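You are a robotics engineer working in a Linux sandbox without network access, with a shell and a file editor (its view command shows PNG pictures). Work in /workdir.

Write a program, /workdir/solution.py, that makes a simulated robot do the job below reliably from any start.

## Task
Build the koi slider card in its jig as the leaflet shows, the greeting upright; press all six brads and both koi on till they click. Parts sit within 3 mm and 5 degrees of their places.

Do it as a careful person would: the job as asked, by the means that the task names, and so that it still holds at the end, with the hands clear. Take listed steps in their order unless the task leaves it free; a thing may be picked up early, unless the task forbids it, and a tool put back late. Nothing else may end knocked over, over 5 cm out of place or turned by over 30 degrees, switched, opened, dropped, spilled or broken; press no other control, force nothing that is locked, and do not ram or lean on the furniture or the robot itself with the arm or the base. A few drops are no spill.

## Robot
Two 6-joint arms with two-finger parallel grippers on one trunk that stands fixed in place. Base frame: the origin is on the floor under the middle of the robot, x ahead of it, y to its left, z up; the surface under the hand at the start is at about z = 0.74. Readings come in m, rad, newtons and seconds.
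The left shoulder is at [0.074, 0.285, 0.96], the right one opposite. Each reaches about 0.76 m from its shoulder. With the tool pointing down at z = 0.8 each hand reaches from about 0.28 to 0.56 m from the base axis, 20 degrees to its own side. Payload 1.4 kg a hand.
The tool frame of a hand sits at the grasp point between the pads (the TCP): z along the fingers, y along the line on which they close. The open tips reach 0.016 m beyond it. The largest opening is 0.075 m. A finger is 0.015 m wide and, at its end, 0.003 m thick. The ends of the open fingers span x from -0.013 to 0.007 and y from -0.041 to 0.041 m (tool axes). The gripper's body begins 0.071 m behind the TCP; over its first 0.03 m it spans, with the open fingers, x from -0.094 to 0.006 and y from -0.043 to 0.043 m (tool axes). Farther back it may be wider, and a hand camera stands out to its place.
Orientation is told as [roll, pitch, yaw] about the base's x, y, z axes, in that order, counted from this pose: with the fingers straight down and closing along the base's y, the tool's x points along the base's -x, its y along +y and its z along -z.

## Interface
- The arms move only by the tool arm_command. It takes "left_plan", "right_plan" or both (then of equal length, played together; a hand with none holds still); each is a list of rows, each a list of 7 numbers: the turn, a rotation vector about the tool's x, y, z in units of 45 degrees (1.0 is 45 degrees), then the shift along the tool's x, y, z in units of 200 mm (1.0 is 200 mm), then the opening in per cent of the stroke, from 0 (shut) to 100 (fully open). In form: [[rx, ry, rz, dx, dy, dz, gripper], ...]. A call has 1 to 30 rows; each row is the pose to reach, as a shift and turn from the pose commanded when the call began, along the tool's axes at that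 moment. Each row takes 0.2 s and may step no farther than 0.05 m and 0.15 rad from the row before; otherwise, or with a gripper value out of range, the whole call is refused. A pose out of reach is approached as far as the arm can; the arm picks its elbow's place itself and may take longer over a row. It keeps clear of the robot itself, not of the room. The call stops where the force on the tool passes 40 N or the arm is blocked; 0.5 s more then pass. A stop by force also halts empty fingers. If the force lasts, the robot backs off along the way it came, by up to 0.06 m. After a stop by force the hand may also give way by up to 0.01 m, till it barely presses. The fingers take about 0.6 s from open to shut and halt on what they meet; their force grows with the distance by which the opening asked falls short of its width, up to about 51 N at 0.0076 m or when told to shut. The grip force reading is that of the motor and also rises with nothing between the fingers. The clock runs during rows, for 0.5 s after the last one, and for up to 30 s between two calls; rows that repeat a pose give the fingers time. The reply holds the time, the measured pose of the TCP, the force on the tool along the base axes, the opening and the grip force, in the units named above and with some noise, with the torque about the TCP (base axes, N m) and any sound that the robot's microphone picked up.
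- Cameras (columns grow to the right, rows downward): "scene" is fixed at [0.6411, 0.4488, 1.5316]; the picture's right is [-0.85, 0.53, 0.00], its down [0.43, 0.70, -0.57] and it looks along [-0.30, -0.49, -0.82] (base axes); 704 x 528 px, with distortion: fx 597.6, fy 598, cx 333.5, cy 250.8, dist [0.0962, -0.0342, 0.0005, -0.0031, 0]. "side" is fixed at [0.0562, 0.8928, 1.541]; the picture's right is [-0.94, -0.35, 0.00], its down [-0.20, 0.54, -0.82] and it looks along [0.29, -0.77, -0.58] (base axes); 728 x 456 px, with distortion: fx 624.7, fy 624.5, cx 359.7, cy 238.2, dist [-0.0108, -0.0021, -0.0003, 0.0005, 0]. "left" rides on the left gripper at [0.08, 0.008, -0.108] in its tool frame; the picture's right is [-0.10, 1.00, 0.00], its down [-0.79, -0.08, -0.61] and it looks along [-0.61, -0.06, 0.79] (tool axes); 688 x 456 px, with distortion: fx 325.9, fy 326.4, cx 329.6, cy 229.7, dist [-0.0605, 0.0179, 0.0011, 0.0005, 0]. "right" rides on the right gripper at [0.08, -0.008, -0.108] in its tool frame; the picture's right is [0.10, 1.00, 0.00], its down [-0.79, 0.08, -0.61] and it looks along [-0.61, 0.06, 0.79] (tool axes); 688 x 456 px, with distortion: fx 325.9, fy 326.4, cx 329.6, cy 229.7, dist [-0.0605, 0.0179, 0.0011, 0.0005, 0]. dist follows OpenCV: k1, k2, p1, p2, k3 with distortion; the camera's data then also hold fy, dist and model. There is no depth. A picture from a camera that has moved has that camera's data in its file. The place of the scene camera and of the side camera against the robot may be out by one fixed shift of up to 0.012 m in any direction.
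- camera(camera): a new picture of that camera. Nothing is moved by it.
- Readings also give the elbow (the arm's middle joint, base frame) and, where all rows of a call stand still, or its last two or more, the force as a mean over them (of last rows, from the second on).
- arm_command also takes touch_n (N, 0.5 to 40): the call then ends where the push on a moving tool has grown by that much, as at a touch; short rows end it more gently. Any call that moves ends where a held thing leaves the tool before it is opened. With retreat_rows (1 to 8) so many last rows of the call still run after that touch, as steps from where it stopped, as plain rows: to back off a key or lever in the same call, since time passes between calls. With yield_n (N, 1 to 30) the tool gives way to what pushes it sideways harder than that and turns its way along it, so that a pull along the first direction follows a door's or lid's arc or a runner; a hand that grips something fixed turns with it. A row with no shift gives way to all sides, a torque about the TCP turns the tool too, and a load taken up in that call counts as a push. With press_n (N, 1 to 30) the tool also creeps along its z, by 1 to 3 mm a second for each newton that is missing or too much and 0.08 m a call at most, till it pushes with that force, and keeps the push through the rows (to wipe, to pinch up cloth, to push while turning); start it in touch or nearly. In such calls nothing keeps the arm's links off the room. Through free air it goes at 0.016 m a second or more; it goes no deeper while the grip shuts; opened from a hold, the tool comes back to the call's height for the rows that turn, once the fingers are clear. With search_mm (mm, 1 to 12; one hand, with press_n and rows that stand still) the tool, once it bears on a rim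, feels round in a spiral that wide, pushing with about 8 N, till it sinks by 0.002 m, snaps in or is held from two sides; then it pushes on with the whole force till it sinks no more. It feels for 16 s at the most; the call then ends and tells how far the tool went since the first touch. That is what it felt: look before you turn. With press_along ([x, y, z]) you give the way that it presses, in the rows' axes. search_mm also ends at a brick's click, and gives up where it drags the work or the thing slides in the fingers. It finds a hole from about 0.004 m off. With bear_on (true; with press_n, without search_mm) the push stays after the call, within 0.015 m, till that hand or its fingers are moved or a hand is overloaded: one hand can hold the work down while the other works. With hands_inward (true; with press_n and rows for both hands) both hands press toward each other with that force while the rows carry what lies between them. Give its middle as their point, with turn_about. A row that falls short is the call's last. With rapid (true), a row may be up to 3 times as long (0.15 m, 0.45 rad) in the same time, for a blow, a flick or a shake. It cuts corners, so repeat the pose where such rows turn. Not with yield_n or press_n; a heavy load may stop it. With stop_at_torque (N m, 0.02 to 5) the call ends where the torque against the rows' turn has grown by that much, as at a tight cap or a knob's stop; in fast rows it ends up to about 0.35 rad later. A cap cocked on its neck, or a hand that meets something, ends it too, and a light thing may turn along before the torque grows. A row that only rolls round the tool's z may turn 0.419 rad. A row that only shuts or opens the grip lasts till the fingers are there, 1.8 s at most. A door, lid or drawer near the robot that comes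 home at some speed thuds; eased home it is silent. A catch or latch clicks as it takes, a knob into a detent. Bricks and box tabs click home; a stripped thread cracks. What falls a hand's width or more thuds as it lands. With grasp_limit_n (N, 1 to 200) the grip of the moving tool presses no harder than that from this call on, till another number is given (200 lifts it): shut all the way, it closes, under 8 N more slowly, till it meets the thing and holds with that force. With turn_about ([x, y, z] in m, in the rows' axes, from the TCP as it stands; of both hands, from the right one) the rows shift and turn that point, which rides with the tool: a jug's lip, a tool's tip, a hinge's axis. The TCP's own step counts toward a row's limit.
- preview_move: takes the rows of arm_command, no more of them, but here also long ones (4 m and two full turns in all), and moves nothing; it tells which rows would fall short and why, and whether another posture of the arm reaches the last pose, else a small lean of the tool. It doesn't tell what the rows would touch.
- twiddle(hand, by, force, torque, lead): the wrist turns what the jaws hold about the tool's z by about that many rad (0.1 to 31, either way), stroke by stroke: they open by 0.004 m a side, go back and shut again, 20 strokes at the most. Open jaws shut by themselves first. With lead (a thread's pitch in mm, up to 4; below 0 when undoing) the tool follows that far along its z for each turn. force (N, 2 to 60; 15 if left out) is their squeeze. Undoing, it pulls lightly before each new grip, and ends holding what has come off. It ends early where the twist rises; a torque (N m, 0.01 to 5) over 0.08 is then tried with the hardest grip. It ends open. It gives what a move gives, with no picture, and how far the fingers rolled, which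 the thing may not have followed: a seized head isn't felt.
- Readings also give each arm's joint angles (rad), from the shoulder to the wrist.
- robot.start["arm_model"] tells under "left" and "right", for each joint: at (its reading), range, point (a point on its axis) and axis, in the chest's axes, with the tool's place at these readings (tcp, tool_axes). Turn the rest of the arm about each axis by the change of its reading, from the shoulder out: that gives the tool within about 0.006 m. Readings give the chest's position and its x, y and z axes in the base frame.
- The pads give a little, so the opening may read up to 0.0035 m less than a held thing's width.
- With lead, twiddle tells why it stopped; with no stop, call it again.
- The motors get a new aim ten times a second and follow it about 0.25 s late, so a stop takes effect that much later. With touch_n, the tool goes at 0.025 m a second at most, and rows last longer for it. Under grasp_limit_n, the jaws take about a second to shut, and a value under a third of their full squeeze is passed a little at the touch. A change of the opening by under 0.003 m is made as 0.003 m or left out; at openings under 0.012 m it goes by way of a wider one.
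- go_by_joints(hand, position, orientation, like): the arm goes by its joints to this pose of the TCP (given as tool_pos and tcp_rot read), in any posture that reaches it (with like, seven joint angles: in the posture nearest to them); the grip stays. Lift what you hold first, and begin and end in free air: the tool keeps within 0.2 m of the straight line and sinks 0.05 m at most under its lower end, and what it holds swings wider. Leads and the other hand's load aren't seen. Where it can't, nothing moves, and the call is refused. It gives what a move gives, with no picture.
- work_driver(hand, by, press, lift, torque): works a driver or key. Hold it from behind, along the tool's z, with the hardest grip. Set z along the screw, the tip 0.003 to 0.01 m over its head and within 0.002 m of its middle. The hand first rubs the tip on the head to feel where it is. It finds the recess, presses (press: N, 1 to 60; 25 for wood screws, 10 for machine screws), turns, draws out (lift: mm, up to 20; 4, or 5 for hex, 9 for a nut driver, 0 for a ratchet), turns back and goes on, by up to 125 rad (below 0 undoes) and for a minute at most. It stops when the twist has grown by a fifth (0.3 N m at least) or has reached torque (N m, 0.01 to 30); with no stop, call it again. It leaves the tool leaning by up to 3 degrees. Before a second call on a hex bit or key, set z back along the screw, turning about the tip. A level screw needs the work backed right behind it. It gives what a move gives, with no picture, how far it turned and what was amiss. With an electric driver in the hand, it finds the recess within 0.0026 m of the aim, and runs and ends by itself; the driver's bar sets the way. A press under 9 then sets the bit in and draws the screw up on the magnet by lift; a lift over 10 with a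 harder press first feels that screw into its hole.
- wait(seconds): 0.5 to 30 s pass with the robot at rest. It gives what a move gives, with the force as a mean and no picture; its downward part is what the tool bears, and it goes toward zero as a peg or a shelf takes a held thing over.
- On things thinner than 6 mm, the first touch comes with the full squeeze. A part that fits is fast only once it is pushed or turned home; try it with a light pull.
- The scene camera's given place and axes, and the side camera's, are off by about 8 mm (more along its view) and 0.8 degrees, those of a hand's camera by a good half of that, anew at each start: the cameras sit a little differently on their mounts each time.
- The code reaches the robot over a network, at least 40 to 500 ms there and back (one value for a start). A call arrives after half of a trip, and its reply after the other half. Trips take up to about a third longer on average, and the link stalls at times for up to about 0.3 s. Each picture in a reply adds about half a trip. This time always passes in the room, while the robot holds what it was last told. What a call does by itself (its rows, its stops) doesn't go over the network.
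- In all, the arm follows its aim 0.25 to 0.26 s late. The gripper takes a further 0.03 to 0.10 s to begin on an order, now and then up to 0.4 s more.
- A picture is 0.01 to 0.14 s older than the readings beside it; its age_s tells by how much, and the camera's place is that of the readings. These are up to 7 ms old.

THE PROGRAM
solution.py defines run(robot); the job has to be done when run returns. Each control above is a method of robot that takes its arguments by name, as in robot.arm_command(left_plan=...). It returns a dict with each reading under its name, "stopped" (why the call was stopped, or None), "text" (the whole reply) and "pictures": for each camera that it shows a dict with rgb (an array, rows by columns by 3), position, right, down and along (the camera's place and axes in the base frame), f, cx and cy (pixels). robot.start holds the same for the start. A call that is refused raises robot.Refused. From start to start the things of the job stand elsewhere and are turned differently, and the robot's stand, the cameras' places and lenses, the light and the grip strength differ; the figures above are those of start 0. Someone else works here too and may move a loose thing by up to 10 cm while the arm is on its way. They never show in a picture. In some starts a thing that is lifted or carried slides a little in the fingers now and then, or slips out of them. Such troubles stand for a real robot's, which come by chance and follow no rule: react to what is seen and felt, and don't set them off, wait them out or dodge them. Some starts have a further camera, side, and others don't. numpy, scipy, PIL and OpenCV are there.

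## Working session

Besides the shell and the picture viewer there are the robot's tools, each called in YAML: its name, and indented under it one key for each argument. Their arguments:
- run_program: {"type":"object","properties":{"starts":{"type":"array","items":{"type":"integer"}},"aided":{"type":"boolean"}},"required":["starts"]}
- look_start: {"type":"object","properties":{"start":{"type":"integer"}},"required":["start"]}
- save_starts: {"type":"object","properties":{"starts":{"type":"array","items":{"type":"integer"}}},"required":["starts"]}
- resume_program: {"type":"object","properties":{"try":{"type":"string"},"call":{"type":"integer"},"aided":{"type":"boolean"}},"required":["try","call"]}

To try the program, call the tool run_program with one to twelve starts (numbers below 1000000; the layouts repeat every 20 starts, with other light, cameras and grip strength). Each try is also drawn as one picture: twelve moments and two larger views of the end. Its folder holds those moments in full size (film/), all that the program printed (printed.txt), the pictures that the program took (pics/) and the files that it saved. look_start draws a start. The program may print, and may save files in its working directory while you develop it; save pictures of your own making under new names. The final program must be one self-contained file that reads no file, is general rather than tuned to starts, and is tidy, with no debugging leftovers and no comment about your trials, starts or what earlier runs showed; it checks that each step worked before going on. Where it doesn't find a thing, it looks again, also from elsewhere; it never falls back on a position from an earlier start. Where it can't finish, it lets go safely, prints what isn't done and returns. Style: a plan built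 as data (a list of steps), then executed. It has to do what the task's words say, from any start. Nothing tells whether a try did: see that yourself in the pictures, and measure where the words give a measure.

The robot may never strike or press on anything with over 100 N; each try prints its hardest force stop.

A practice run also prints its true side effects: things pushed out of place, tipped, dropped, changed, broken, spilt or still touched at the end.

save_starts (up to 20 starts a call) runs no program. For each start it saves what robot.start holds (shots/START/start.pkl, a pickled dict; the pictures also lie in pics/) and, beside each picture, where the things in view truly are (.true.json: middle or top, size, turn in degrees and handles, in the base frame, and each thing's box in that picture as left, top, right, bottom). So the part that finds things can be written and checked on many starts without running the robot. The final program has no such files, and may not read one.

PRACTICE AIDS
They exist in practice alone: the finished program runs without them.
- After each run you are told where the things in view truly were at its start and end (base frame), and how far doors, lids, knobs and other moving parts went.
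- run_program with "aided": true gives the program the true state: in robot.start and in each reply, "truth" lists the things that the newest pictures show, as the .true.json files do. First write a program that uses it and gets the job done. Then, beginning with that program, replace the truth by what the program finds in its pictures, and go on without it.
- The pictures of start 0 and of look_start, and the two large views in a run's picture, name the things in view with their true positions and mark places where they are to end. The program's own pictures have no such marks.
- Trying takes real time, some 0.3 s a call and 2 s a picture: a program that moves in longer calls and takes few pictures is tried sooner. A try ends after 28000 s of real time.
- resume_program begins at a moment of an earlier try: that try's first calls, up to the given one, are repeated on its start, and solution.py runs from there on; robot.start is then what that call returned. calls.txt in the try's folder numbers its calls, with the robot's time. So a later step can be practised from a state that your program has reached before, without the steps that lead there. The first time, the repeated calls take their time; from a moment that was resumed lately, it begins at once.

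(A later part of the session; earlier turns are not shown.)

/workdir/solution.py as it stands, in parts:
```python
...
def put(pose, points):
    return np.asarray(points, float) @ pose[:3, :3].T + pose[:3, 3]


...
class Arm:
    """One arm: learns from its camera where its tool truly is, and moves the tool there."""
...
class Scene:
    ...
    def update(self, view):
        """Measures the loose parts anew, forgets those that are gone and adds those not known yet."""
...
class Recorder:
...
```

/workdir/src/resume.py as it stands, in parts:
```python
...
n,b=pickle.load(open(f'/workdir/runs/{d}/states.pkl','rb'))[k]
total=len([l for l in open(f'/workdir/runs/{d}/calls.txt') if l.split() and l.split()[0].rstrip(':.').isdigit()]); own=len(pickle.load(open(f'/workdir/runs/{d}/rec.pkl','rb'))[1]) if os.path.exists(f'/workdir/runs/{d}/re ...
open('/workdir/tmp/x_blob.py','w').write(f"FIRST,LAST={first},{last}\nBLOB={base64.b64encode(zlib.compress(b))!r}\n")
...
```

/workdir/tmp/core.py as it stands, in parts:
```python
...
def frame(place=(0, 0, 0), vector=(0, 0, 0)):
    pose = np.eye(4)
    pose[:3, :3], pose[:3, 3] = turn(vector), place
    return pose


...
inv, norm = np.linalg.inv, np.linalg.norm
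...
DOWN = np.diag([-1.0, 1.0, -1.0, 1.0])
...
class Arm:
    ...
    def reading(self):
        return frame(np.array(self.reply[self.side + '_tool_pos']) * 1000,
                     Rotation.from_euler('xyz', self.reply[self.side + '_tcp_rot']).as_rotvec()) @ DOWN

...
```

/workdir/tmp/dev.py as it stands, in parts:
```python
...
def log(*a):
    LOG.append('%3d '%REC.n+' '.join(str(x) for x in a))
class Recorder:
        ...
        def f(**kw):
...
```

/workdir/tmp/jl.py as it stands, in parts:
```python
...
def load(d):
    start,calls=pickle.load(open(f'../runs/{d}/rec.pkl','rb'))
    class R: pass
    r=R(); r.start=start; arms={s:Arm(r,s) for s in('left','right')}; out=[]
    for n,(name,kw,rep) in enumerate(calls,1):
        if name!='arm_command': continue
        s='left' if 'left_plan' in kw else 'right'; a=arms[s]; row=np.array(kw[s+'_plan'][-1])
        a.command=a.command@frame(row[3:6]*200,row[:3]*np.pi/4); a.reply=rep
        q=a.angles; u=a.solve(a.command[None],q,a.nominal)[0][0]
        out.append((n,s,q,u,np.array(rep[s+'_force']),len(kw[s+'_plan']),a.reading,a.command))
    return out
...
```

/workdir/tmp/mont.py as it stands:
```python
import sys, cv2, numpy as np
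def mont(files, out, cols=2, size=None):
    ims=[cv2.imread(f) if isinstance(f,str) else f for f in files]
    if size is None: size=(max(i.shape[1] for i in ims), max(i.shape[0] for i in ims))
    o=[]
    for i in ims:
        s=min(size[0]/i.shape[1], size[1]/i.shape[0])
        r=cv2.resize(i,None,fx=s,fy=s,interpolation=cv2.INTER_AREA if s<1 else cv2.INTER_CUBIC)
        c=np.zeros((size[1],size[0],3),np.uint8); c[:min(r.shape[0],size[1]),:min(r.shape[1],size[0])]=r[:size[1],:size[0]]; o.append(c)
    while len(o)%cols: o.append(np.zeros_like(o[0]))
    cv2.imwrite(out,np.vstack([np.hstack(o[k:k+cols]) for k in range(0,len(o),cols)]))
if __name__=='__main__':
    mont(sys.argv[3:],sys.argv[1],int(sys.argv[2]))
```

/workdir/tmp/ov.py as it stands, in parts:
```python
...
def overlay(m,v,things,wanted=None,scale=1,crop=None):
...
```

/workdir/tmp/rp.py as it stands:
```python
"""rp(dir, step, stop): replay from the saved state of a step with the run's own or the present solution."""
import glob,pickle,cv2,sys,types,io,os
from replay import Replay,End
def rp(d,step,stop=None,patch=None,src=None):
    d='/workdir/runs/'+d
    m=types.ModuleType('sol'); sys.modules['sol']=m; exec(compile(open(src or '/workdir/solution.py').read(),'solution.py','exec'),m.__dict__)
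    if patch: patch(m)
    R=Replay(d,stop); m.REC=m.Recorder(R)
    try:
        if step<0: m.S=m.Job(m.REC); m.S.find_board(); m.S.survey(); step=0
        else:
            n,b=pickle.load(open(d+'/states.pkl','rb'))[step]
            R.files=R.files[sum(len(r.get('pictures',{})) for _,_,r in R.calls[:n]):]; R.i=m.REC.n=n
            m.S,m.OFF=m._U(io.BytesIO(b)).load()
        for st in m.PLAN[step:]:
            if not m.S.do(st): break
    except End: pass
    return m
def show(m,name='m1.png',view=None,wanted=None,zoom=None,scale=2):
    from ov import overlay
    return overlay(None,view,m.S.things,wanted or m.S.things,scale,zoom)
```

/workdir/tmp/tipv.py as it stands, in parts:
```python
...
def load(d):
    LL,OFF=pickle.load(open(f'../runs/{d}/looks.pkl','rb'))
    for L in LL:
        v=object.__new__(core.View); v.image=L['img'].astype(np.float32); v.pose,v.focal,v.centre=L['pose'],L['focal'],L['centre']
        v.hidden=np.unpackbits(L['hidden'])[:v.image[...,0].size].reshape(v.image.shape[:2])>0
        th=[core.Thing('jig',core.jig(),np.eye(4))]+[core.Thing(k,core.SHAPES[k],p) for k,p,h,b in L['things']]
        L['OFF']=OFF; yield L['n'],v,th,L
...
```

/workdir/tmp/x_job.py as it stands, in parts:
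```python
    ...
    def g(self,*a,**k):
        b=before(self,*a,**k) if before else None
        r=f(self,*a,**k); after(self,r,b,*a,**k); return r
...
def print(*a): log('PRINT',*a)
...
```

```bash
cd /workdir/runs && cat > ../tmp/lg.sh <<'EOF'
#!/bin/bash
# lg.sh DIR from to [all]
awk -v a=$2 -v b=$3 '$1>=a && $1<=b' /workdir/runs/$1/log.txt | { [ -n "$4" ] && cat || grep -v " cam \|update missing\|grip 75\|PRINT"; } | sed 's/  */ /g; s/the commanded pose.*//; s/ moved / mv /; s/TRUE-est/T/' | cut -c1-150
EOF
chmod +x ../tmp/lg.sh; ../tmp/lg.sh 029_start0 548 590; echo; ../tmp/lg.sh 029_start0 640 660; echo;  ../tmp/lg.sh 029_start0 845 857
```

```text
549 lower left 0.2 calls 4 miss [0.1 0.3 -0.2 -0.8 2.8 1.5] lag 2.0 Fz 0.1
550 fit brad seen 59 sup 0.69 [-97 -119.4 0 0 0 0] mv [-0.1 0.1 0 0 0 0] T [0 0.4 -0.2] y-125 t0
554 lower left 0.5 calls 4 miss [0.1 -0.3 -0.5 1.3 -5.2 1.1] lag 2.2 Fz 1.4
555 grip 0 width 13.0 force 29.3
556 fit brad seen 21 sup 0.86 [-97.1 -119.5 -0.1 0 0 0] mv [-0.1 -0.1 0 0 0 0] T [0.1 0.5 0.8] y-125 t0
560 fit brad seen 17 sup 0.82 [-0.1 71.8 43.5 0.1 0.1 -45.1] mv [0.1 0.2 0 -0.1 0 0] T [0.1 0.2 0.3] y-170 t0
560 fit brad seen 17 sup 0.94 [0.1 71.6 42.8 -1 -1.7 -45.1] mv [0.3 0 -0.7 -35.9 -9.3 0] T [-0.1 0.2 1] y-170 t0
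564 lower left -2.0 calls 4 miss [0.5 -0.2 2 4.5 -1 0.9] lag 1.2 Fz 0.4
565 fit brad seen 20 sup 0.60 [-0.6 73.8 27 -0.2 -0.1 -45.1] mv [0 -0.1 -0.1 -0.2 0 0] T [-0.4 0.1 -0.3] y-170 t0
565 fit brad seen 20 sup 0.95 [-0.5 73.4 25.6 -1.5 -2.4 -45] mv [0.2 -0.6 -1.4 -44.9 -11.8 0] T [-0.5 0.4 1.1] y-170 t0
576 lower left 4.6 calls 11 miss [-1.2 -4 -4.6 -7.5 4.9 -0.3] lag 14.1 Fz 3.7
577 grip 0 width 12.8 force 50.5
578 press 10 F [-2.8, -2.2, 10.9] tool [2.9 69.7 31.5 0 23.1 -75.3] w 12.8
579 press 14 F [-2.5, -2.2, 14.7] tool [1.6 69.5 30.5 -0.3 22.8 -75.3] w 12.8
580 press 17 F [0.0, -0.7, 17.8] tool [1 69.4 30 -0.5 22.6 -75.4] w 12.8
581 press 20 F [0.8, 0.5, 19.8] tool [0.3 69.2 29 -0.4 22.5 -75.3] w 12.8
582 press 23 F [0.3, -0.8, 22.9] tool [-1.6 68.2 27.2 -1 22.3 -75.7] w 12.8
583 press 26 F [1.0, -0.6, 26.1] tool [-1.6 67.7 26.2 -0.9 22.2 -75.6] w 12.8
584 >> stops so far: 1 | stopped in row 4 (right hand): the arm was blocked (hand on something outside); 
585 >> stops so far: 1
585 press 0 F [-1.1, 0.4, 1.9] tool [-1.1 75.7 27.7 0 24.4 -75.2] w 12.5
586 >> stops so far: 1
587 >> stops so far: 1
588 >> stops so far: 1
589 fit brad seen 18 sup 1.00 [-97.5 -124.4 43 -3.4 -0.4 -0.1] mv [0.9 -0.5 -0.2 0.2 0.3 0] T [-1.5 1.1 5.7] y-133 t35
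590 >> stops so far: 1

640 >> stops so far: 1
641 >> stops so far: 1
642 >> stops so far: 1
643 >> stops so far: 1
644 >> stops so far: 1
645 >> stops so far: 1
646 >> stops so far: 1
647 >> stops so far: 1
648 >> stops so far: 1
648 lower left 1.7 calls 19 miss [-6.2 -1 -1.7 -0.8 44.2 0.3] lag 13.5 Fz 4.3
649 >> stops so far: 1
649 grip 0 width 12.5 force 51.1
650 >> stops so far: 1
650 press 10 F [-1.3, -0.9, 11.4] tool [1.4 74.2 24.6 0.3 28.1 149.6] w 12.4
651 >> stops so far: 1
651 press 14 F [-2.6, -2.5, 16.6] tool [0.7 73.5 23.2 1.3 29.4 150.3] w 12.4
652 >> stops so far: 1
652 press 17 F [-0.5, -0.4, 17.4] tool [0.6 73.4 22.5 2.2 30.2 150.7] w 12.4
653 >> stops so far: 1
653 press 20 F [-1.7, 0.8, 20.1] tool [-0.6 72.8 20.7 3.4 31.5 151.2] w 12.4
654 >> stops so far: 1
654 press 23 F [-2.3, 1.1, 26.9] tool [-1.3 72.8 19.1 4.3 32.9 151.6] w 12.4
655 >> stops so far: 2, the hardest at 40 N | stopped in row 4 (right hand): the force on the tool passed its limit at 40 N (the readings are from aft
656 >> stops so far: 2, the hardest at 40 N
656 press 0 F [-1.6, -2.2, 2.5] tool [2.4 70.8 26.4 4.6 37.4 151.6] w 12.4
657 >> stops so far: 2, the hardest at 40 N
658 >> stops so far: 2, the hardest at 40 N
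659 >> stops so far: 2, the hardest at 40 N
660 fit brad seen 19 sup 1.00 [-101.2 -121 28.4 1.5 3.6 0.4] mv [-0.4 0.1 0.1 0 -0.3 0] T [-0.2 0.1 2.3] y-138 t7

846 >> stops so far: 2, the hardest at 40 N
848 >> stops so far: 2, the hardest at 40 N
849 === brad left at [39.1 82.2 24.5 0 0 0] final cost 0.43 grip [37 80.1 42.4 0 10 -135] seat [-44 74 13 0 0 30] release [-44.8 71.2 30.9 0 10 -105] 
850 >> right hand out of reach, approached as far as the arm can: row 1 (row 1: the arm can't take that pose from this posture; short by 0.011 m and 0
851 >> stops so far: 2, the hardest at 40 N
852 >> stops so far: 2, the hardest at 40 N
852 === brad left at [39.1 82.2 24.5 0 0 0] final cost 0.47 grip [36 84 42.9 0 -20 -30] seat [-44 74 13 0 0 0] release [-47.1 75.8 31.4 0 -20 -30] 2.7
853 >> stops so far: 3, the hardest at 40 N | stopped in row 5 (right hand): the arm was blocked (hand on something outside); 
853 === brad left at [39.1 82.2 24.5 0 0 0] final cost 0.47 grip [36 84 42.9 0 -20 -30] seat [-44 74 13 0 0 0] release [-47.1 75.8 31.4 0 -20 -30] 3.2
854 >> stops so far: 4, the hardest at 40 N | stopped in row 6 (right hand): the arm was blocked (hand on something outside); 
854 === brad left at [39.1 82.2 24.5 0 0 0] final cost 0.47 grip [36 84 42.9 0 -20 -30] seat [-44 74 13 0 0 0] release [-47.1 75.8 31.4 0 -20 -30] 4.3
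855 >> stops so far: 5, the hardest at 40 N | stopped in row 4 (right hand): the arm was blocked (hand on something outside); 
855 === brad left at [39.1 82.2 24.5 0 0 0] final cost 0.47 grip [36 84 42.9 0 -20 -30] seat [-44 74 13 0 0 0] release [-47.1 75.8 31.4 0 -20 -30] 3.4
856 >> stops so far: 6, the hardest at 40 N | stopped in row 4 (right hand): the arm was blocked (hand on something outside); 
857 >> stops so far: 7, the hardest at 40 N | stopped in row 3 (right hand): the arm was blocked; 
857 cpu 179 real 1021
```

```bash
cd /workdir/tmp && cat > ins.py <<'EOF'
import sys,glob,re
for d in sorted(glob.glob(f'/workdir/runs/{sys.argv[1]}_start*')):
    L=[l.rstrip() for l in open(d+'/log.txt') if 'stops so far' not in l or 'stopped' in l or 'heard' in l]; cur=''; fits=[]
    for i,l in enumerate(L):
        if '===' in l and 'release' in l:
            w=l.split(); rel=re.search(r'release \[(.*?)\]',l).group(1).split(); cur='%s %s r%.0f l%.0f y%.0f'%(w[2][:4],w[3][0] if w[3] in('left','right') else w[4][0],*map(float,rel[3:])); seat=re.search(r'seat \[(.*?)\]',l).group(1).split()[:2]
        if '  fit' in l: fits.append(l)
        if 'lower left' in l and cur[:4] in sys.argv[2].split(',') and i+1<len(L) and int(re.search(r'calls (\d+)',l).group(1))>=5 and float(re.search(r'lag (\S+)',l).group(1))>5:
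            n=l.split()[0]; nx=[]
            for x in L[i+1:i+14]:
                if '  fit' in x or '===' in x: break
                nx.append(x)
            pr=[x.split()[2] for x in nx if ' press' in x and x.split()[2]!='0']; res='SNAP@'+pr[-1] if any('snap' in x for x in nx) and pr else 'FAIL@'+pr[-1] if pr else 'retry'
            ff=[f for f in fits if f.split()[0]==fits[-1].split()[0]]
            fs=' '.join('%s/%s%s'%(re.search(r'seen (\d+)',f).group(1),re.search(r'sup (\S+)',f).group(1),(re.search(r'est (\[.*?\])',f) or ['',''])[1]) for f in ff)
            print(d.split('start')[1],n,cur,','.join(seat),re.sub(r'calls \d+ miss |Fz.*','',l.split('lower left ')[1]),res,fs)
EOF
python3 ins.py 029 brad | cut -c1-170; python3 ins.py 028 brad | cut -c1-170
```

```text
0 490 brad l r0 l-20 y-30 44,74 0.7 [0.3 0.4 -0.7 -0.3 3.1 0.5] lag 11.1  SNAP@14 24/0.88[-0.3 -0.7 -0.1] 24/0.88[-0.9 -0.4 0.5]
0 535 brad r r0 l0 y120 44,-74 0.7 [-0.9 0.3 -0.7 8 3.2 2.1] lag 12.4  SNAP@14 16/1.00
0 576 brad r r0 l20 y-75 0,74 4.6 [-1.2 -4 -4.6 -7.5 4.9 -0.3] lag 14.1  FAIL@26 20/0.60[-0.4 0.1 -0.3] 20/0.95[-0.5 0.4 1.1]
0 648 brad r r0 l20 y150 0,74 1.7 [-6.2 -1 -1.7 -0.8 44.2 0.3] lag 13.5  FAIL@23 20/0.65[0.7 -0.2 2.3] 20/0.70[0.9 -0.1 3.5]
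11 495 brad l r0 l-30 y-30 44,74 0.8 [-1.3 0.7 -0.8 2.2 6.8 -0.2] lag 6.9  retry 61/0.93[3.7 -0.9 -0.2]
11 519 brad l r0 l-30 y-30 44,74 3.5 [-2.5 1.2 -3.5 5.5 13.4 -0.6] lag 14.8  SNAP@14 31/0.97[-2.6 2.6 2.3]
11 603 brad l r0 l20 y90 0,74 0.6 [-0.4 0.8 -0.6 6.1 -1.9 1.2] lag 6.2  FAIL@20 26/0.65[-0.9 0.1 1.5] 25/0.80[-0.8 0.4 1.8]
11 654 brad l r0 l40 y90 0,74 1.3 [-0.3 -0.4 -1.3 -4.2 8.9 2.8] lag 6.2  retry 59/0.71[0.5 -0.6 -0.2]
11 774 brad r r0 l20 y-75 -44,74 -2.1 [0.5 -0.2 2.1 -3.3 -0.2 -6.6] lag 11.0  retry 28/1.00
11 803 brad r r0 l-20 y30 -44,74 -0.6 [0.9 0.7 0.6 0.3 -2.2 2.1] lag 11.9  retry 62/0.92
4 498 brad l r0 l40 y90 44,74 2.6 [-0.5 0.8 -2.6 1.4 2.1 -0.2] lag 13.9  retry 59/0.68
4 514 brad l r0 l40 y90 44,74 4.5 [0 -0.3 -4.5 5.2 -12 -1.9] lag 11.1  retry 59/0.75
4 569 brad r r0 l40 y135 44,-74 4.7 [-0.4 -0.9 -4.7 1.8 1.6 -3.7] lag 11.8  retry 59/0.83[0.1 0.4 -0.2]
4 606 brad r r0 l-30 y30 44,-74 0.6 [-1.6 -1.2 -0.6 2.4 4 6.3] lag 5.5  SNAP@14 28/1.00[-1.8 -1.3 1.7]
4 647 brad l r0 l10 y-135 0,74 0.0 [-0.2 -0.4 0 -2.9 3.6 -0.4] lag 6.8  SNAP@14 22/0.77[0.1 0.3 1.2] 22/0.82[0.4 0.5 2.1]
4 670 brad r r0 l10 y135 0,-74 0.7 [-0.2 0.2 -0.7 0.8 -2.4 -1.1] lag 6.7  retry 59/0.66
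4 750 brad l r0 l0 y45 -44,74 1.2 [0.3 1.4 -1.2 4.6 0.8 1.8] lag 13.0  FAIL@32 17/0.41[-0.6 0 1.3] 18/0.67[-1.9 -1.2 3.6]
4 823 brad l r0 l0 y-105 -44,74 0.7 [-0.4 -0.2 -0.7 -2 6.6 -0.2] lag 10.2  SNAP@17 16/0.62[1.3 0.5 0.6] 15/0.60[1.5 1.9 3.1]
4 911 brad r r0 l0 y105 -44,-74 0.5 [-0.1 -0.1 -0.5 -3.3 7.5 -1.3] lag 11.5  SNAP@14 15/0.67 15/0.87
5 562 brad l r0 l0 y60 0,74 0.7 [0.3 0.5 -0.7 -1.5 -2.4 6.1] lag 10.0  SNAP@17 16/0.62[0.2 -0.2 -0.1] 16/0.62[-0.1 -0.7 0.8]
5 727 brad r r0 l27 y0 -140,-140 1.2 [0.3 0.4 -1.2 -0.6 -5.5 1.5] lag 11.5  retry 25/0.84 25/0.88
5 768 brad r r0 l40 y120 -140,-140 3.0 [-0.1 0.2 -3 1.9 -0.5 1.1] lag 8.2  retry 19/0.74 19/1.00
5 813 brad r r0 l0 y30 -44,-74 1.2 [-1.1 -0.3 -1.2 1.3 0.2 2.5] lag 13.6  SNAP@17 16/0.94
14 479 brad l r0 l0 y75 44,74 1.6 [-0.2 0.1 -1.6 7.4 5.5 2.2] lag 13.3  SNAP@14 15/0.73 14/0.93
14 523 brad r r0 l0 y30 44,-74 1.4 [-0.2 -0.5 -1.4 -1 -3.2 -4.6] lag 10.2  SNAP@14 20/0.75[0.9 1 -0.4] 20/0.80[0.5 0.8 0.3]
14 603 brad r r0 l0 y30 0,-74 1.2 [-0.9 -0.4 -1.2 0.4 1.9 -1] lag 8.7  SNAP@14 16/0.81 16/0.88
14 642 brad r r0 l0 y75 -44,74 2.5 [0.1 0.2 -2.5 4.1 -1 -0.6] lag 11.0  SNAP@14 15/0.53 15/0.67
```

```bash
cd /workdir/tmp && cat > trace.py <<'EOF'
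import sys,re,pickle,numpy as np
from core import *
def trace(d,n):
    st,C=pickle.load(open(f'/workdir/runs/{d}/rec.pkl','rb'))
    l=[l for l in open(f'/workdir/runs/{d}/log.txt') if l.split()[0]==str(n) and 'lower left' in l][0]
    left=float(l.split()[3]); k=int(re.search(r'calls (\d+)',l).group(1)); miss=np.array(re.search(r'miss \[(.*?)\]',l).group(1).split(),float); lag=float(re.search(r'lag (\S+)',l).group(1))
    side='left' if 'left_plan' in C[n-1][1] else 'right'
    P=np.array([C[i][2][side+'_tool_pos'] for i in range(n-k-1,n)])*1000; F=np.array([C[i][2][side+'_force'] for i in range(n-k-1,n)])
    dz=[0]
    for i in range(n-k,n):
        R=(frame((0,0,0),Rotation.from_euler('xyz',C[i][2][side+'_tcp_rot']).as_rotvec())@DOWN)[:3,:3]; dz.append((R@np.array(C[i][1][side+'_plan'][-1][3:6]))[2]*200)
    cz=np.cumsum(dz); L=P[:,2]-cz; L+=lag-L[-1]; E=P-P[-1]-miss[:3]
    print(d[4:],n,' '.join('%.1f(%.0f,%.0f|%.1f,%.1f)'%(e[2],l,f[2],e[0],e[1]) for e,l,f in zip(E,L,F) if e[2]<14))
for a in sys.argv[1:]:
    d,n=a.split('@'); trace(d.replace('_','_start'),int(n))
EOF
python3 trace.py 029_0@490 029_0@535 029_0@576 029_0@648 029_11@519 029_11@603 029_4@647 029_4@750 029_5@562 028_14@603
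```

```text
Traceback (most recent call last):
  File "/workdir/tmp/trace.py", line 15, in <module>
    d,n=a.split('@'); trace(d.replace('_','_start'),int(n))
                      ~~~~~^^^^^^^^^^^^^^^^^^^^^^^^^^^^^^^^
  File "/workdir/tmp/trace.py", line 8, in trace
    P=np.array([C[i][2][side+'_tool_pos'] for i in range(n-k-1,n)])*1000; F=np.array([C[i][2][side+'_force'] for i in range(n-k-1,n)])
                ~~~~~~~^^^^^^^^^^^^^^^^^^
KeyError: 'left_tool_pos'
```

```bash
cd /workdir/tmp && sed -i "s/P=np.array(\[C\[i\]\[2\]\[side+'_tool_pos'\] for i in range(n-k-1,n)\])\*1000; F=np.array(\[C\[i\]\[2\]\[side+'_force'\] for i in range(n-k-1,n)\])/I=[n-k]+list(range(n-k,n)); P=np.array([C[i][2][side+'_tool_pos'] for i in I])*1000; F=np.array([C[i][2][side+'_force'] for i in I])/" trace.py && python3 trace.py 029_0@490 029_0@535 029_0@576 029_0@648 029_11@519 029_11@603 029_4@647 029_4@750 029_5@562 028_14@603
```

```text
start0 490 13.5(-0,1|0.4,0.3) 13.5(2,1|0.4,0.3) 12.4(3,1|1.1,-0.5) 8.9(2,-0|0.7,-0.0) 7.4(3,0|0.7,-0.0) 3.5(1,1|-1.0,0.6) 2.6(2,1|-1.0,0.2) 1.7(4,1|-0.7,0.3) 1.5(5,2|-0.6,0.2) 1.4(6,2|-0.5,0.2) 1.3(8,1|-0.6,0.1) 1.2(9,2|-0.7,-0.2) 1.4(10,3|0.1,0.2) 0.7(11,4|-0.3,-0.4)
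start0 535 11.8(2,-0|0.2,-0.5) 11.4(4,0|0.7,-0.2) 7.4(2,0|-1.2,0.4) 5.9(3,1|-1.3,-0.0) 5.8(5,2|-1.2,-0.0) 5.7(7,0|-0.1,0.3) 1.2(5,3|0.3,-0.5) 1.2(6,2|0.4,-0.6) 1.1(7,2|0.4,-0.3) 1.1(8,2|0.5,-0.4) 1.0(9,3|0.6,-0.4) 0.9(10,4|0.7,-0.4) 0.8(11,3|0.9,-0.6) 0.7(12,4|0.9,-0.3)
start0 576 8.6(-2,-1|-1.2,-0.4) 9.0(1,0|-0.5,0.2) 7.7(2,0|-0.6,-0.3) 5.5(2,0|-0.1,-0.2) 4.8(3,1|0.2,-0.2) 4.7(5,2|0.1,0.1) 4.9(8,2|-0.2,0.8) 4.9(10,2|-0.2,1.3) 4.7(12,3|1.1,2.6) 4.6(14,4|1.2,4.0)
start0 648 11.3(-10,1|-0.4,-1.2) 11.7(-7,-0|0.2,-0.6) 7.0(-10,-0|0.1,-0.9) 7.1(-7,0|0.7,-0.3) 6.0(-6,0|0.8,0.1) 3.7(-6,2|0.7,-0.5) 3.6(-4,1|0.9,-0.6) 3.5(-2,2|1.0,-0.6) 3.3(-0,1|1.2,-0.4) 3.4(2,2|1.5,-0.2) 3.3(4,2|2.3,-0.1) 2.8(6,4|2.9,0.3) 2.9(8,4|4.0,0.3) 2.9(10,3|4.9,0.7) 2.9(13,3|5.9,1.6) 1.7(14,4|6.2,1.0)
start11 519 12.5(-5,-0|0.0,1.2) 12.5(-2,-0|0.0,1.2) 11.9(-1,-0|-0.3,-0.2) 13.1(3,0|1.4,-0.1) 10.5(2,0|0.6,-0.2) 8.4(2,1|0.6,0.2) 4.8(1,0|-1.5,0.5) 4.3(2,-0|-0.5,0.4) 4.4(5,-0|-0.1,-0.4) 3.9(6,1|1.0,-0.2) 3.8(9,2|1.0,-0.6) 3.6(11,2|1.0,-1.3) 3.6(13,2|1.7,-1.0) 3.5(15,3|2.5,-1.2)
start11 603 12.5(1,-0|-0.6,0.1) 9.5(1,0|-0.8,1.4) 9.5(3,1|0.6,0.4) 6.3(2,0|-0.5,0.2) 6.0(4,-0|0.4,-0.2) 2.7(3,1|0.7,-0.1) 0.9(3,2|0.4,-0.4) 0.8(4,1|0.5,-0.3) 0.8(5,2|0.4,-0.6) 0.6(6,2|0.4,-0.8)
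start4 647 13.3(-2,0|-1.5,-1.7) 13.3(0,0|-1.5,-1.7) 12.9(2,0|0.6,-0.3) 11.3(3,1|0.3,-0.2) 9.1(3,1|0.4,0.5) 8.2(4,0|0.2,-0.4) 6.1(4,-0|-0.1,-0.1) 4.1(4,0|-0.1,-0.1) 3.3(6,0|-0.2,-0.1) 2.9(8,0|-0.1,-0.1) 0.0(7,2|0.2,0.4)
start4 750 10.2(-1,0|0.6,0.3) 10.2(1,0|0.6,0.3) 7.7(0,1|-0.3,0.5) 7.4(2,0|0.1,-0.4) 6.0(3,0|0.7,-1.0) 2.2(2,1|-0.4,-0.6) 2.0(4,2|-0.2,-0.6) 1.9(6,3|-0.2,-0.8) 1.9(7,3|-0.3,-1.0) 1.7(9,3|-0.2,-1.1) 1.3(11,3|-0.4,-1.0) 1.2(12,3|-0.2,-1.0) 1.2(13,3|-0.3,-1.4)
start5 562 13.9(3,-0|0.5,0.2) 10.9(2,0|-0.8,0.7) 9.5(3,1|0.2,0.1) 6.3(2,-1|-0.8,0.6) 5.7(3,0|-0.3,-0.1) 4.4(4,-0|0.3,0.2) 1.5(3,1|-0.3,0.2) 0.9(4,2|-0.4,-0.2) 0.9(5,2|-0.3,-0.1) 0.9(7,2|-0.4,-0.6) 0.8(8,2|-0.2,-0.4) 0.8(9,3|-0.1,-0.3) 0.7(10,3|-0.3,-0.5)
start14 603 13.3(0,0|-0.7,-0.6) 10.6(-0,0|0.0,0.3) 7.2(-1,-0|0.0,0.1) 6.3(-0,0|0.1,0.2) 4.9(1,1|1.1,0.6) 4.3(2,0|0.9,0.3) 1.6(2,1|0.6,0.3) 1.5(3,2|0.8,0.4) 1.5(5,2|0.8,0.3) 1.3(6,4|0.6,0.8) 1.3(7,4|0.8,0.4) 1.2(9,5|0.9,0.4)
```

```bash
cd /workdir/tmp && cat > slides.py <<'EOF'
import sys,glob,re,numpy as np
V=lambda s:np.array(s.split(),float)
for d in sorted(glob.glob(f'/workdir/runs/{sys.argv[1]}_start*')):
    held=False; n=0; ev=[]
    def flush():
        if ev and max(np.linalg.norm(e[1]-ev[0][1]*[0,0,1]) if 1 else 0 for e in ev)>2.2: print(d.split('start')[1],kind,'l%s'%lean,' '.join('%s:%s%s'%(e[0],str(e[1].round(1).tolist()).replace(' ',''),e[2]) for e in ev[:4]))
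    for l in open(d+'/log.txt'):
        if '===' in l and 'grip' in l: flush(); ev=[]; held=False; kind=l.split()[2]; g=re.search(r'grip \[(.*?)\]',l).group(1).split(); r=re.search(r'release \[(.*?)\]',l).group(1).split(); lean='%s y%s>%s'%(g[4],g[5],r[5]); last=None
        if ' grip 0 ' in l and not ev: held=True; n+=1
        if re.search(r' grip [1-9]',l) or ' press' in l: held=False
        if held and '  fit' in l and 'TRUE' in l and l.split()[0]!=last:
            last=l.split()[0]; T=V(re.search(r'est \[(.*?)\]',l).group(1)); mv=V(re.search(r'moved \[(.*?)\]',l).group(1))[:3]
            ev.append((last,T+mv*bool(ev),l.split()[-1]))
    flush(); print('   ',d[-8:],n,'grips')
EOF
python3 slides.py 029 | cut -c1-190
```

```text
0 mint l-30 y-90>-90 257:[0.5,1.5,0.8]t0 261:[0.1,2.3,1.6]t1 266:[-0.4,1.6,1.2]t1
0 lily l-30 y45>45 362:[2.9,-0.1,1.1]t0 366:[-1.0,-1.1,1.8]t0 371:[-1.9,-1.8,1.6]t0
    9_start0 19 grips
1 strip l-30 y-90.1>-90 59:[0.1,0.9,4.5]t1 63:[0.8,-0.5,4.8]t0 69:[0.4,0.8,1.0]t0
    9_start1 10 grips
11 strip l40 y-90>-90 57:[-0.3,-2.8,0.5]t0 61:[-0.8,-0.8,1.3]t0 66:[-0.7,-0.6,1.2]t0
11 teal l-40 y90.1>90 314:[1.0,-0.8,1.0]t0 318:[-0.3,-0.6,-9.0]t12 323:[0.0,-0.1,-9.1]t7
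11 blue l-19.9 y-92.3>-92.2 351:[-0.2,-2.9,1.0]t0 355:[0.5,0.8,0.5]t1 361:[0.2,0.4,1.3]t0
11 brad l-30 y-45>-30 497:[3.8,-0.7,0.8]t0 501:[-1.5,1.8,1.6]t0 506:[-2.7,2.6,2.2]t3
    _start11 26 grips
    9_start2 1 grips
4 lily l-30 y-45>-45 365:[-1.9,2.6,1.9]t1 369:[-2.9,2.1,2.2]t1 374:[-3.1,2.2,2.4]t1 386:[-2.4,2.5,1.8]t1
4 brad l-30 y30>30 587:[-0.2,0.6,0.9]t0 591:[0.5,0.6,0.2]t0 596:[-1.9,-1.2,1.7]t3
4 brad l10 y0>-135 628:[2.2,0.2,0.8]t0 632:[0.5,0.6,1.2]t0 637:[0.3,0.3,1.2]t0
4 koi l-39.7 y93>95 930:[0.4,-5.2,1.5]t5 934:[0.2,-6.2,2.5]t5 939:[0.3,-5.9,2.4]t5
4 koi l30 y89.8>90 1192:[0.9,-0.5,0.9]t1 1196:[0.2,-0.3,0.8]t1 1203:[0.3,-0.9,-0.3]t2 1213:[0.7,-0.7,-0.2]t2
4 koi l-29.8 y90.5>93.5 1520:[0.2,1.3,-0.4]t0 1524:[0.2,-0.4,0.8]t3 1527:[0.2,-1.2,1.5]t1
4 koi l-50 y87.3>90 1572:[0.6,-1.0,0.5]t0 1576:[-1.6,1.9,-0.1]t3 1579:[-1.1,2.3,0.0]t1
    9_start4 31 grips
5 lily l-20 y30>30 379:[2.5,-0.8,1.2]t1 383:[-1.2,-1.1,0.7]t0 388:[-1.1,-1.1,1.2]t1
5 koi l-19.9 y92.8>92.2 833:[0.8,-1.5,0.9]t4 837:[0.5,-1.5,1.5]t4 843:[0.5,4.0,-1.5]t4 854:[1.1,3.4,-1.4]t4
5 koi l-40 y91.5>90 1003:[1.1,-1.2,0.8]t0 1007:[1.1,-2.0,1.4]t0 1013:[1.1,-1.7,1.5]t0
5 koi l-29.9 y-90.8>-93.5 1064:[0.1,2.7,0.7]t3 1068:[0.6,2.7,1.1]t2 1074:[1.6,3.7,2.6]t2
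5 koi l-40 y89.2>90 1191:[1.6,0.0,1.0]t0 1195:[1.0,-2.2,0.8]t2 1197:[1.3,-3.3,1.0]t1
5 koi l-19.8 y92.8>92.2 1251:[1.0,-1.8,1.9]t1 1255:[1.0,-2.1,1.9]t4 1258:[0.2,-1.0,2.9]t2
5 koi l-50 y-90.5>-90 1395:[1.3,1.0,0.4]t2 1399:[0.8,1.1,1.3]t5 1402:[1.0,2.3,0.3]t3
    9_start5 32 grips
    9_start7 4 grips
9 mint l20 y90>90 316:[-0.8,0.5,0.7]t0 320:[-4.1,2.4,-2.9]t0 326:[-1.4,0.0,0.4]t0
    9_start9 11 grips
```

```bash
cd /workdir/tmp && sed -i 's/grep -v " cam /grep -v "stops so far: [0-9]*\\(, the hardest at [0-9]* N\\)\\?$\\| cam /' lg.sh && ./lg.sh 029_start11 486 519 a | grep -v "lower\|stops"; ./lg.sh 029_start4 353 386 a | grep -v "lower\|stops"; cat > vw.py <<'EOF'
"""vw.py DIR step calls [crop radius px] : overlays of looks as they stand at the next call"""
from rp import *
import numpy as np
from ov import overlay
from mont import mont
d,step,calls=sys.argv[1],int(sys.argv[2]),eval(sys.argv[3]); R=int(sys.argv[4]) if len(sys.argv)>4 else 0; out={}
def patch(m):
    op=m.Arm.picture; state={}
    def pic(self):
        v=op(self); state.update(v=v,n=m.REC.n,a=self); return v
    m.Arm.picture=pic; og=m.Recorder.__getattr__
    def ga(s,name):
        if state.get('n') in calls and state['n'] not in out:
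            im=overlay(m,state['v'],m.S.things,None,max(1,200//R) if R else 1,(m.put(state['a'].tool,(0,0,14)),R) if R else None); cv2.putText(im,str(state['n']),(5,20),0,0.7,(0,255,255),2); out[state['n']]=im
        return og(s,name)
    m.Recorder.__getattr__=ga
m=rp(d,step,max(calls)+1,patch,src=None if os.environ.get('NEW') else f'/workdir/runs/{d}/solution.py'); mont([out[c] for c in calls if c in out],'m1.png',3 if R else 2)
if os.environ.get('LOG'): print('\n'.join(l for l in m.LOG if int(l.split()[0]) in calls))
EOF
python3 vw.py 029_start11 11 '[495,497,501,506]'
```

```text
487 cam left seen 398 sup 0.78 model err [-2.2 0.6 1.1 -2.2 -2.4 -2.7] local err [-1.6 0.1 0.6]
487 fit brad seen 61 sup 0.93 [-176.7 86.9 0 0 0 0] mv [-1.4 0.5 0 0 0 0] T [3.7 -0.9 -0.2] y139 t0
496 grip 0 width 13.1 force 25.5
497 cam left seen 354 sup 0.73 model err [-2.4 0.1 0.9 -3 -3.7 -2] local err [-1 0.1 0.2]
497 fit brad seen 32 sup 0.88 [-177.8 85.7 -0.1 0 0 0] mv [-1.1 -1.2 0 0 0 0] T [3.8 -0.7 0.8] y140 t0
501 cam left seen 503 sup 0.71 model err [-1.6 -1.2 0.7 -1.9 -3.3 -2.8] local err [-1.6 -1.2 0.7]
501 fit brad seen 30 sup 0.53 [42.6 72.1 44.2 -0.2 -0.3 14.6] mv [0.1 -0.1 0.1 0.2 0.2 0] T [-1.6 1.9 1.5] y154 t0
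501 fit brad seen 31 sup 0.94 [44.1 71.1 43.1 1.8 1.7 14.6] mv [1.6 -1.1 -1 26.2 42.5 0] T [-3.3 3 2.6] y154 t0
506 cam left seen 519 sup 0.74 model err [-0.8 -1.5 0.2 -1 -5.6 -1.7] local err [0.5 -0.4 -0.3]
506 fit brad seen 31 sup 0.97 [44.6 73.4 28.5 0.1 -0.1 15.1] mv [-0.1 0 -0.1 0.4 -0.2 0] T [-2.6 2.6 2.3] y155 t3
355 cam left seen 245 sup 0.78 model err [0.2 0.1 0.2 -1.3 -3 0.1] local err [0.2 0.1 0.2]
355 fit lily pad seen 127 sup 0.97 [-160.2 -190.3 10 0 0 0] mv [-0.1 0.1 0 0.1 0.1 0] T [0.2 0.3 0] y-90 t0
359 cam left seen 200 sup 0.85 model err [0.2 0.1 0.2 -0.7 -3.5 -0.8] local err [-0.1 0 0.1]
359 fit lily pad seen 127 sup 0.94 [-160 -190.4 9.9 0 0 0] mv [0.1 -0.1 0 0 0 0] T [0 0.4 0.1] y-90 t0
364 grip 0 width 32.4 force 26.5
365 cam left seen 181 sup 0.85 model err [-0.2 0.2 -0.2 -0.3 -2.6 -0.6] local err [-0.3 0.1 -0.5]
365 fit lily pad seen 83 sup 0.90 [-159.1 -192.6 10.1 0 0 0] mv [0.9 -2.3 0.2 -0.2 0.1 0] T [-1.9 2.6 1.9] y-90 t1
369 cam left seen 413 sup 0.71 model err [0.4 -1 0.4 -0.4 -4.2 -2] local err [0.4 -1 0.4]
369 fit lily pad seen 68 sup 0.96 [44.8 71.9 44.8 0.1 0.1 -0.2] mv [-0.1 0 0 -0.1 0.6 0] T [-2.8 2.1 2.2] y-90 t1
374 cam left seen 415 sup 0.62 model err [-0.1 -1.3 0.2 -0.7 -4.4 -3.8] local err [-0.4 -0.4 -0.1]
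374 fit lily pad seen 67 sup 0.99 [44.1 73.8 29.6 -0.4 -0.3 0] mv [0 0 0 -0.4 0.6 0] T [-3.1 2.2 2.4] y-90 t1
386 cam left seen 412 sup 0.64 model err [-0.1 -0.8 -0.3 0.5 -4.9 -1.9] local err [0.1 0.3 -0.5]
386 fit lily pad seen 67 sup 1.00 [43.4 75.6 32.2 0.2 0.6 0.1] mv [0 0.1 0 -0.5 0.3 0] T [-2.4 2.4 1.8] y-90 t1
```

View /workdir/tmp/m1.png

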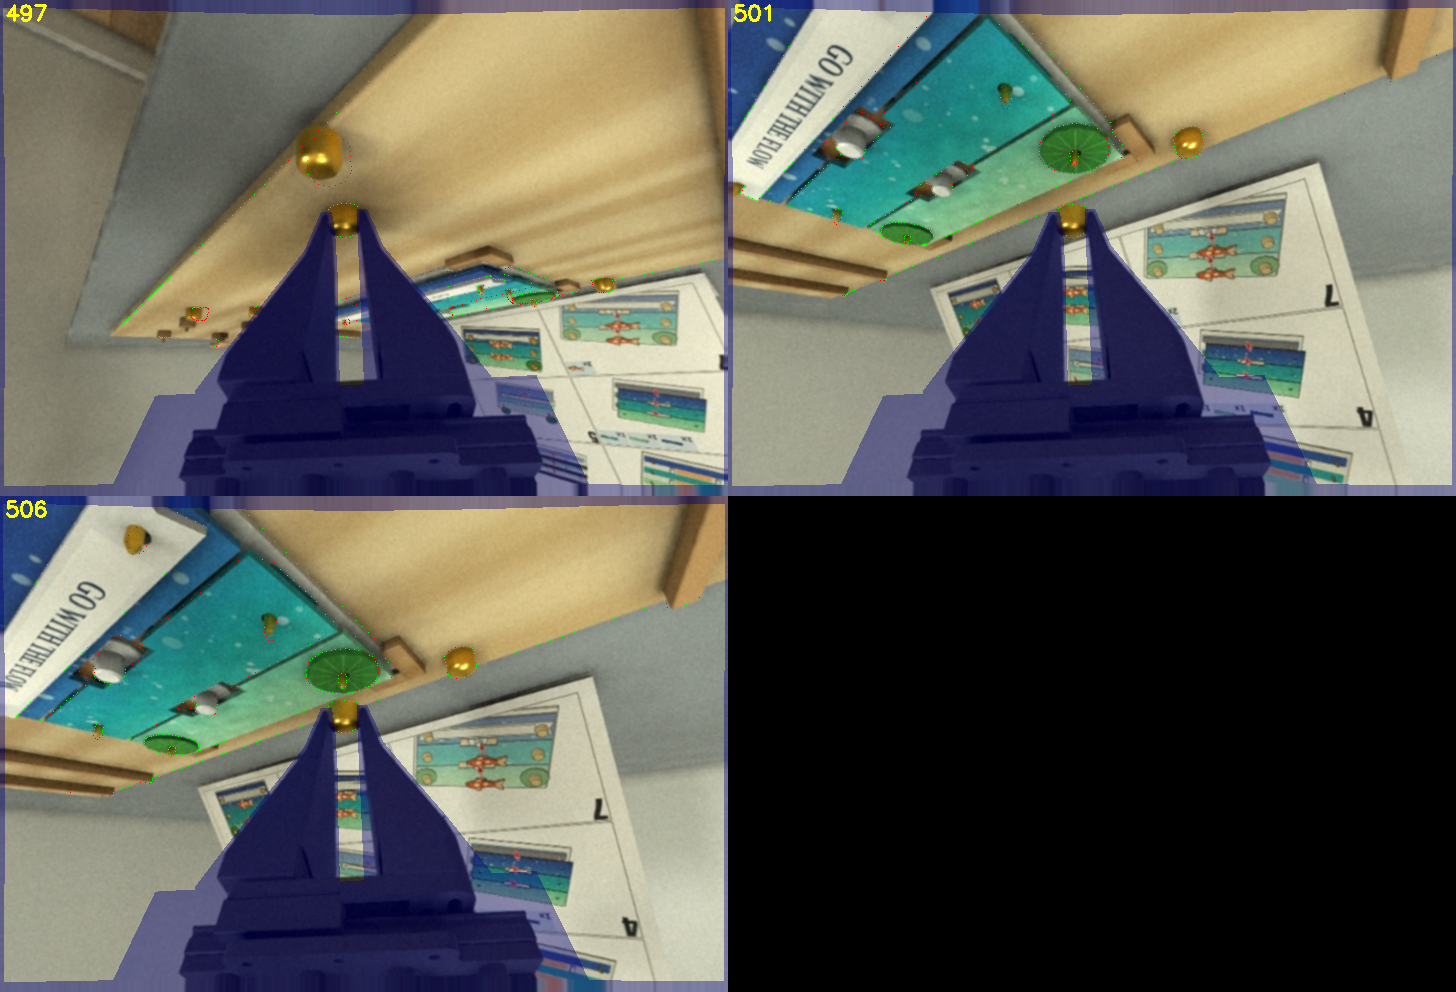

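```bash
cd /workdir/tmp && ./lg.sh 029_start5 820 885 | cut -c1-135; echo; ./lg.sh 029_start4 918 955 | cut -c1-135
```

```text
821 ##### step 17 koi on the far slider
821 === koi right at [-90.2 -190 8 0 0 0.7] final cost 0.83 grip [-91.8 -197.6 27.6 -6.4 -19.9 92.8] seat [23 -0.1 10 0 0 0] release [2
823 fit koi seen 120 sup 0.96 [-90.7 -190.6 8 0 0 0.5] mv [-0.5 -0.6 0 0 0 -3.1] T [0.8 -0.3 0] y-90 t0
826 lower left -0.0 calls 3 miss [-1.1 0.1 0 0.1 0.5 0.8] lag 1.9 Fz 0.1
827 fit koi seen 120 sup 0.97 [-90.8 -191 8.1 0 0 0.5] mv [-0.1 -0.3 0.1 0.1 0 0.5] T [0.8 0.1 -0.1] y-90 t0
831 lower left 0.6 calls 4 miss [0.6 -0.2 -0.6 -1.3 0.8 1.6] lag 2.8 Fz 1.3
832 grip 0 width 21.8 force 25.8
833 fit koi seen 102 sup 0.91 [-92.7 -189.4 8.1 0 0 1.5] mv [-1.9 1.6 0 -0.4 -0.1 16.8] T [0.8 -1.5 0.9] y-89 t4
837 fit koi seen 129 sup 0.65 [25.5 -1.7 45.3 0.1 -0.1 0.4] mv [0 -0.3 -0.2 -3.8 -2.1 4.6] T [0.5 -1.2 1.7] y-90 t4
837 fit koi seen 170 sup 0.68 [25.4 -5.9 48.3 -1.6 -0.1 0.2] mv [-0.1 -4.4 2.7 -34.6 -2.8 0.6] T [0.7 2.8 -1.2] y-90 t4
842 lower left -1.8 calls 5 miss [0.9 0 1.8 1.4 0.7 -0.8] lag 2.0 Fz 0.4
843 fit koi seen 153 sup 0.79 [21.5 1 24.5 0.1 -0.1 0.3] mv [0 -0.1 0 2.7 -1.2 3.3] T [0.5 4.1 -1.5] y-90 t4
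843 fit koi seen 155 sup 0.75 [21.5 0.2 24.9 0.7 -0.2 0.5] mv [0.1 -0.8 0.4 12.3 -3.1 7.6] T [0.5 4.9 -1.9] y-90 t4
852 lower left 6.8 calls 9 miss [-1.6 -1.4 -6.8 -8.7 11.1 1.3] lag 13.8 Fz 3.3
854 fit koi seen 147 sup 0.77 [23.8 -0.4 30.4 -0.3 0.2 -0.1] mv [0 0 0 0.1 -0.5 -0.4] T [1.1 3.4 -1.4] y-90 t4
854 fit koi seen 148 sup 0.80 [23.9 -1 30.8 -0.1 0.1 0] mv [0 -0.7 0.4 3.6 -1.8 2.6] T [1.1 4.1 -1.8] y-90 t4
855 lower left -0.1 calls 1 miss [0.1 0.5 0.1 2.6 -3.8 2.9] lag -3.1 Fz -0.3
856 fit koi seen 172 sup 0.79 [22.7 -0.3 26 0 0.2 -0.1] mv [0 0 0.1 2 -0.7 0.3] T [0.3 3.4 -1] y-90 t4
856 fit koi seen 153 sup 0.81 [22.7 -0.9 26.3 0.2 0.1 0] mv [0 -0.6 0.4 5.7 -1.7 2.7] T [0.3 4 -1.3] y-90 t4
868 lower left 6.7 calls 12 miss [-1.8 -1.9 -6.7 -9.8 13.7 -2.5] lag 13.6 Fz 2.8
870 fit koi seen 147 sup 0.77 [24 -0.1 30 -0.2 0.3 0] mv [0 -0.1 0 -1 -0.5 0.4] T [0.9 3.2 -1] y-90 t3
870 fit koi seen 149 sup 0.78 [24.1 -0.6 30.3 -0.1 0.2 0.1] mv [0.1 -0.5 0.3 -0.1 -1.5 2.6] T [0.9 3.7 -1.3] y-90 t3
873 lower left -0.8 calls 3 miss [0.6 0.4 0.8 1.6 -3.6 1.2] lag -0.8 Fz -0.9
874 fit koi seen 171 sup 0.78 [23.2 0.2 25 0 0.1 0] mv [0 0.1 0.1 1 -0.8 0] T [0.8 2.9 -1] y-90 t4
874 fit koi seen 151 sup 0.79 [23.2 -0.5 25.3 0.3 0.1 0.2] mv [0 -0.6 0.4 6.6 -2.1 3.9] T [0.8 3.6 -1.3] y-90 t4
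885 lower left 6.1 calls 11 miss [-2.4 -1.5 -6.1 -6.7 11.7 0.2] lag 14.1 Fz 3.6

918 ##### step 17 koi on the far slider
918 === koi right at [-92.4 -190.4 8 0 0 -2] final cost 1.53 grip [-94.3 -202.6 26.4 -7.8 -39.7 93] seat [22.7 -0.8 10 0 0 0] release [
920 fit koi seen 119 sup 0.96 [-92.6 -190.4 8 0 0 -2.4] mv [-0.2 0 0 -0.1 0 -7.3] T [0.5 -0.5 0] y-93 t0
923 lower left -0.4 calls 3 miss [0.5 -0.6 0.4 -0.2 -2.2 -1.1] lag 1.0 Fz -0.4
924 fit koi seen 102 sup 0.93 [-92.2 -189.1 8.1 0 0 -2.1] mv [0.4 1.3 0 -0.4 0 6] T [0.1 -1.8 -0.1] y-93 t0
928 lower left 0.1 calls 4 miss [0.3 -1.1 -0.1 3.1 -2.9 0.8] lag 1.2 Fz 0.1
929 grip 0 width 21.6 force 27.6
930 fit koi seen 81 sup 0.69 [-93.5 -183.7 8.5 -0.1 0 -1.8] mv [-1.3 5.4 0.5 -0.5 -0.1 3.8] T [0.4 -5.2 1.5] y-91 t5
934 fit koi seen 81 sup 0.83 [23.9 -2.6 45.6 0.2 -0.3 -0.2] mv [0 0.1 0.1 -2.5 -1.2 -0.4] T [0.2 -6.3 2.4] y-89 t5
934 fit koi seen 0 sup 0.00 [23.6 -1.7 47.2 -7.3 -0.3 -1] mv [-0.3 0.9 1.8 -132.9 -0.1 -15.2] T [0.4 -7.7 1.1] y-89 t5
938 lower left 0.6 calls 4 miss [-0.5 -0.4 -0.6 1.5 1 -2.9] lag 4.2 Fz 0.2
939 fit koi seen 98 sup 0.76 [22.8 0 26.6 -0.2 -0.1 0.3] mv [0.1 0 0 -2.6 -1.6 1.8] T [0.2 -5.9 2.4] y-89 t5
939 fit koi seen 22 sup 0.59 [23.2 1.9 26.4 3.2 0 0.6] mv [0.4 1.9 -0.3 57.4 2.1 5.9] T [-0.2 -7.5 2.4] y-89 t5
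950 lower left 3.2 calls 11 miss [-3.1 -4.1 -3.2 -20 9.9 -2.8] lag 14.8 Fz 2.3
951 grip 0 width 21.6 force 53.6
952 press 10 F [-1.2, 0.1, 8.7] tool [24.3 -14.1 27.3 -7.7 -40.6 94.9] w 21.6
953 press 14 F [-1.4, -0.8, 13.9] tool [22.6 -15.4 25.3 -7 -40.4 94.2] w 21.6
954 >> stops so far: 1 | stopped in row 4 (right hand): the arm was blocked; 
955 press 0 F [1.8, 0.2, 0.4] tool [25.5 -11.7 30.8 -7.6 -41.4 94.8] w 21.6
```

```bash
cd /workdir/tmp && python3 vw.py 029_start5 17 '[823,827,833,837,843,854]' 90
```

```text
(no output)
```

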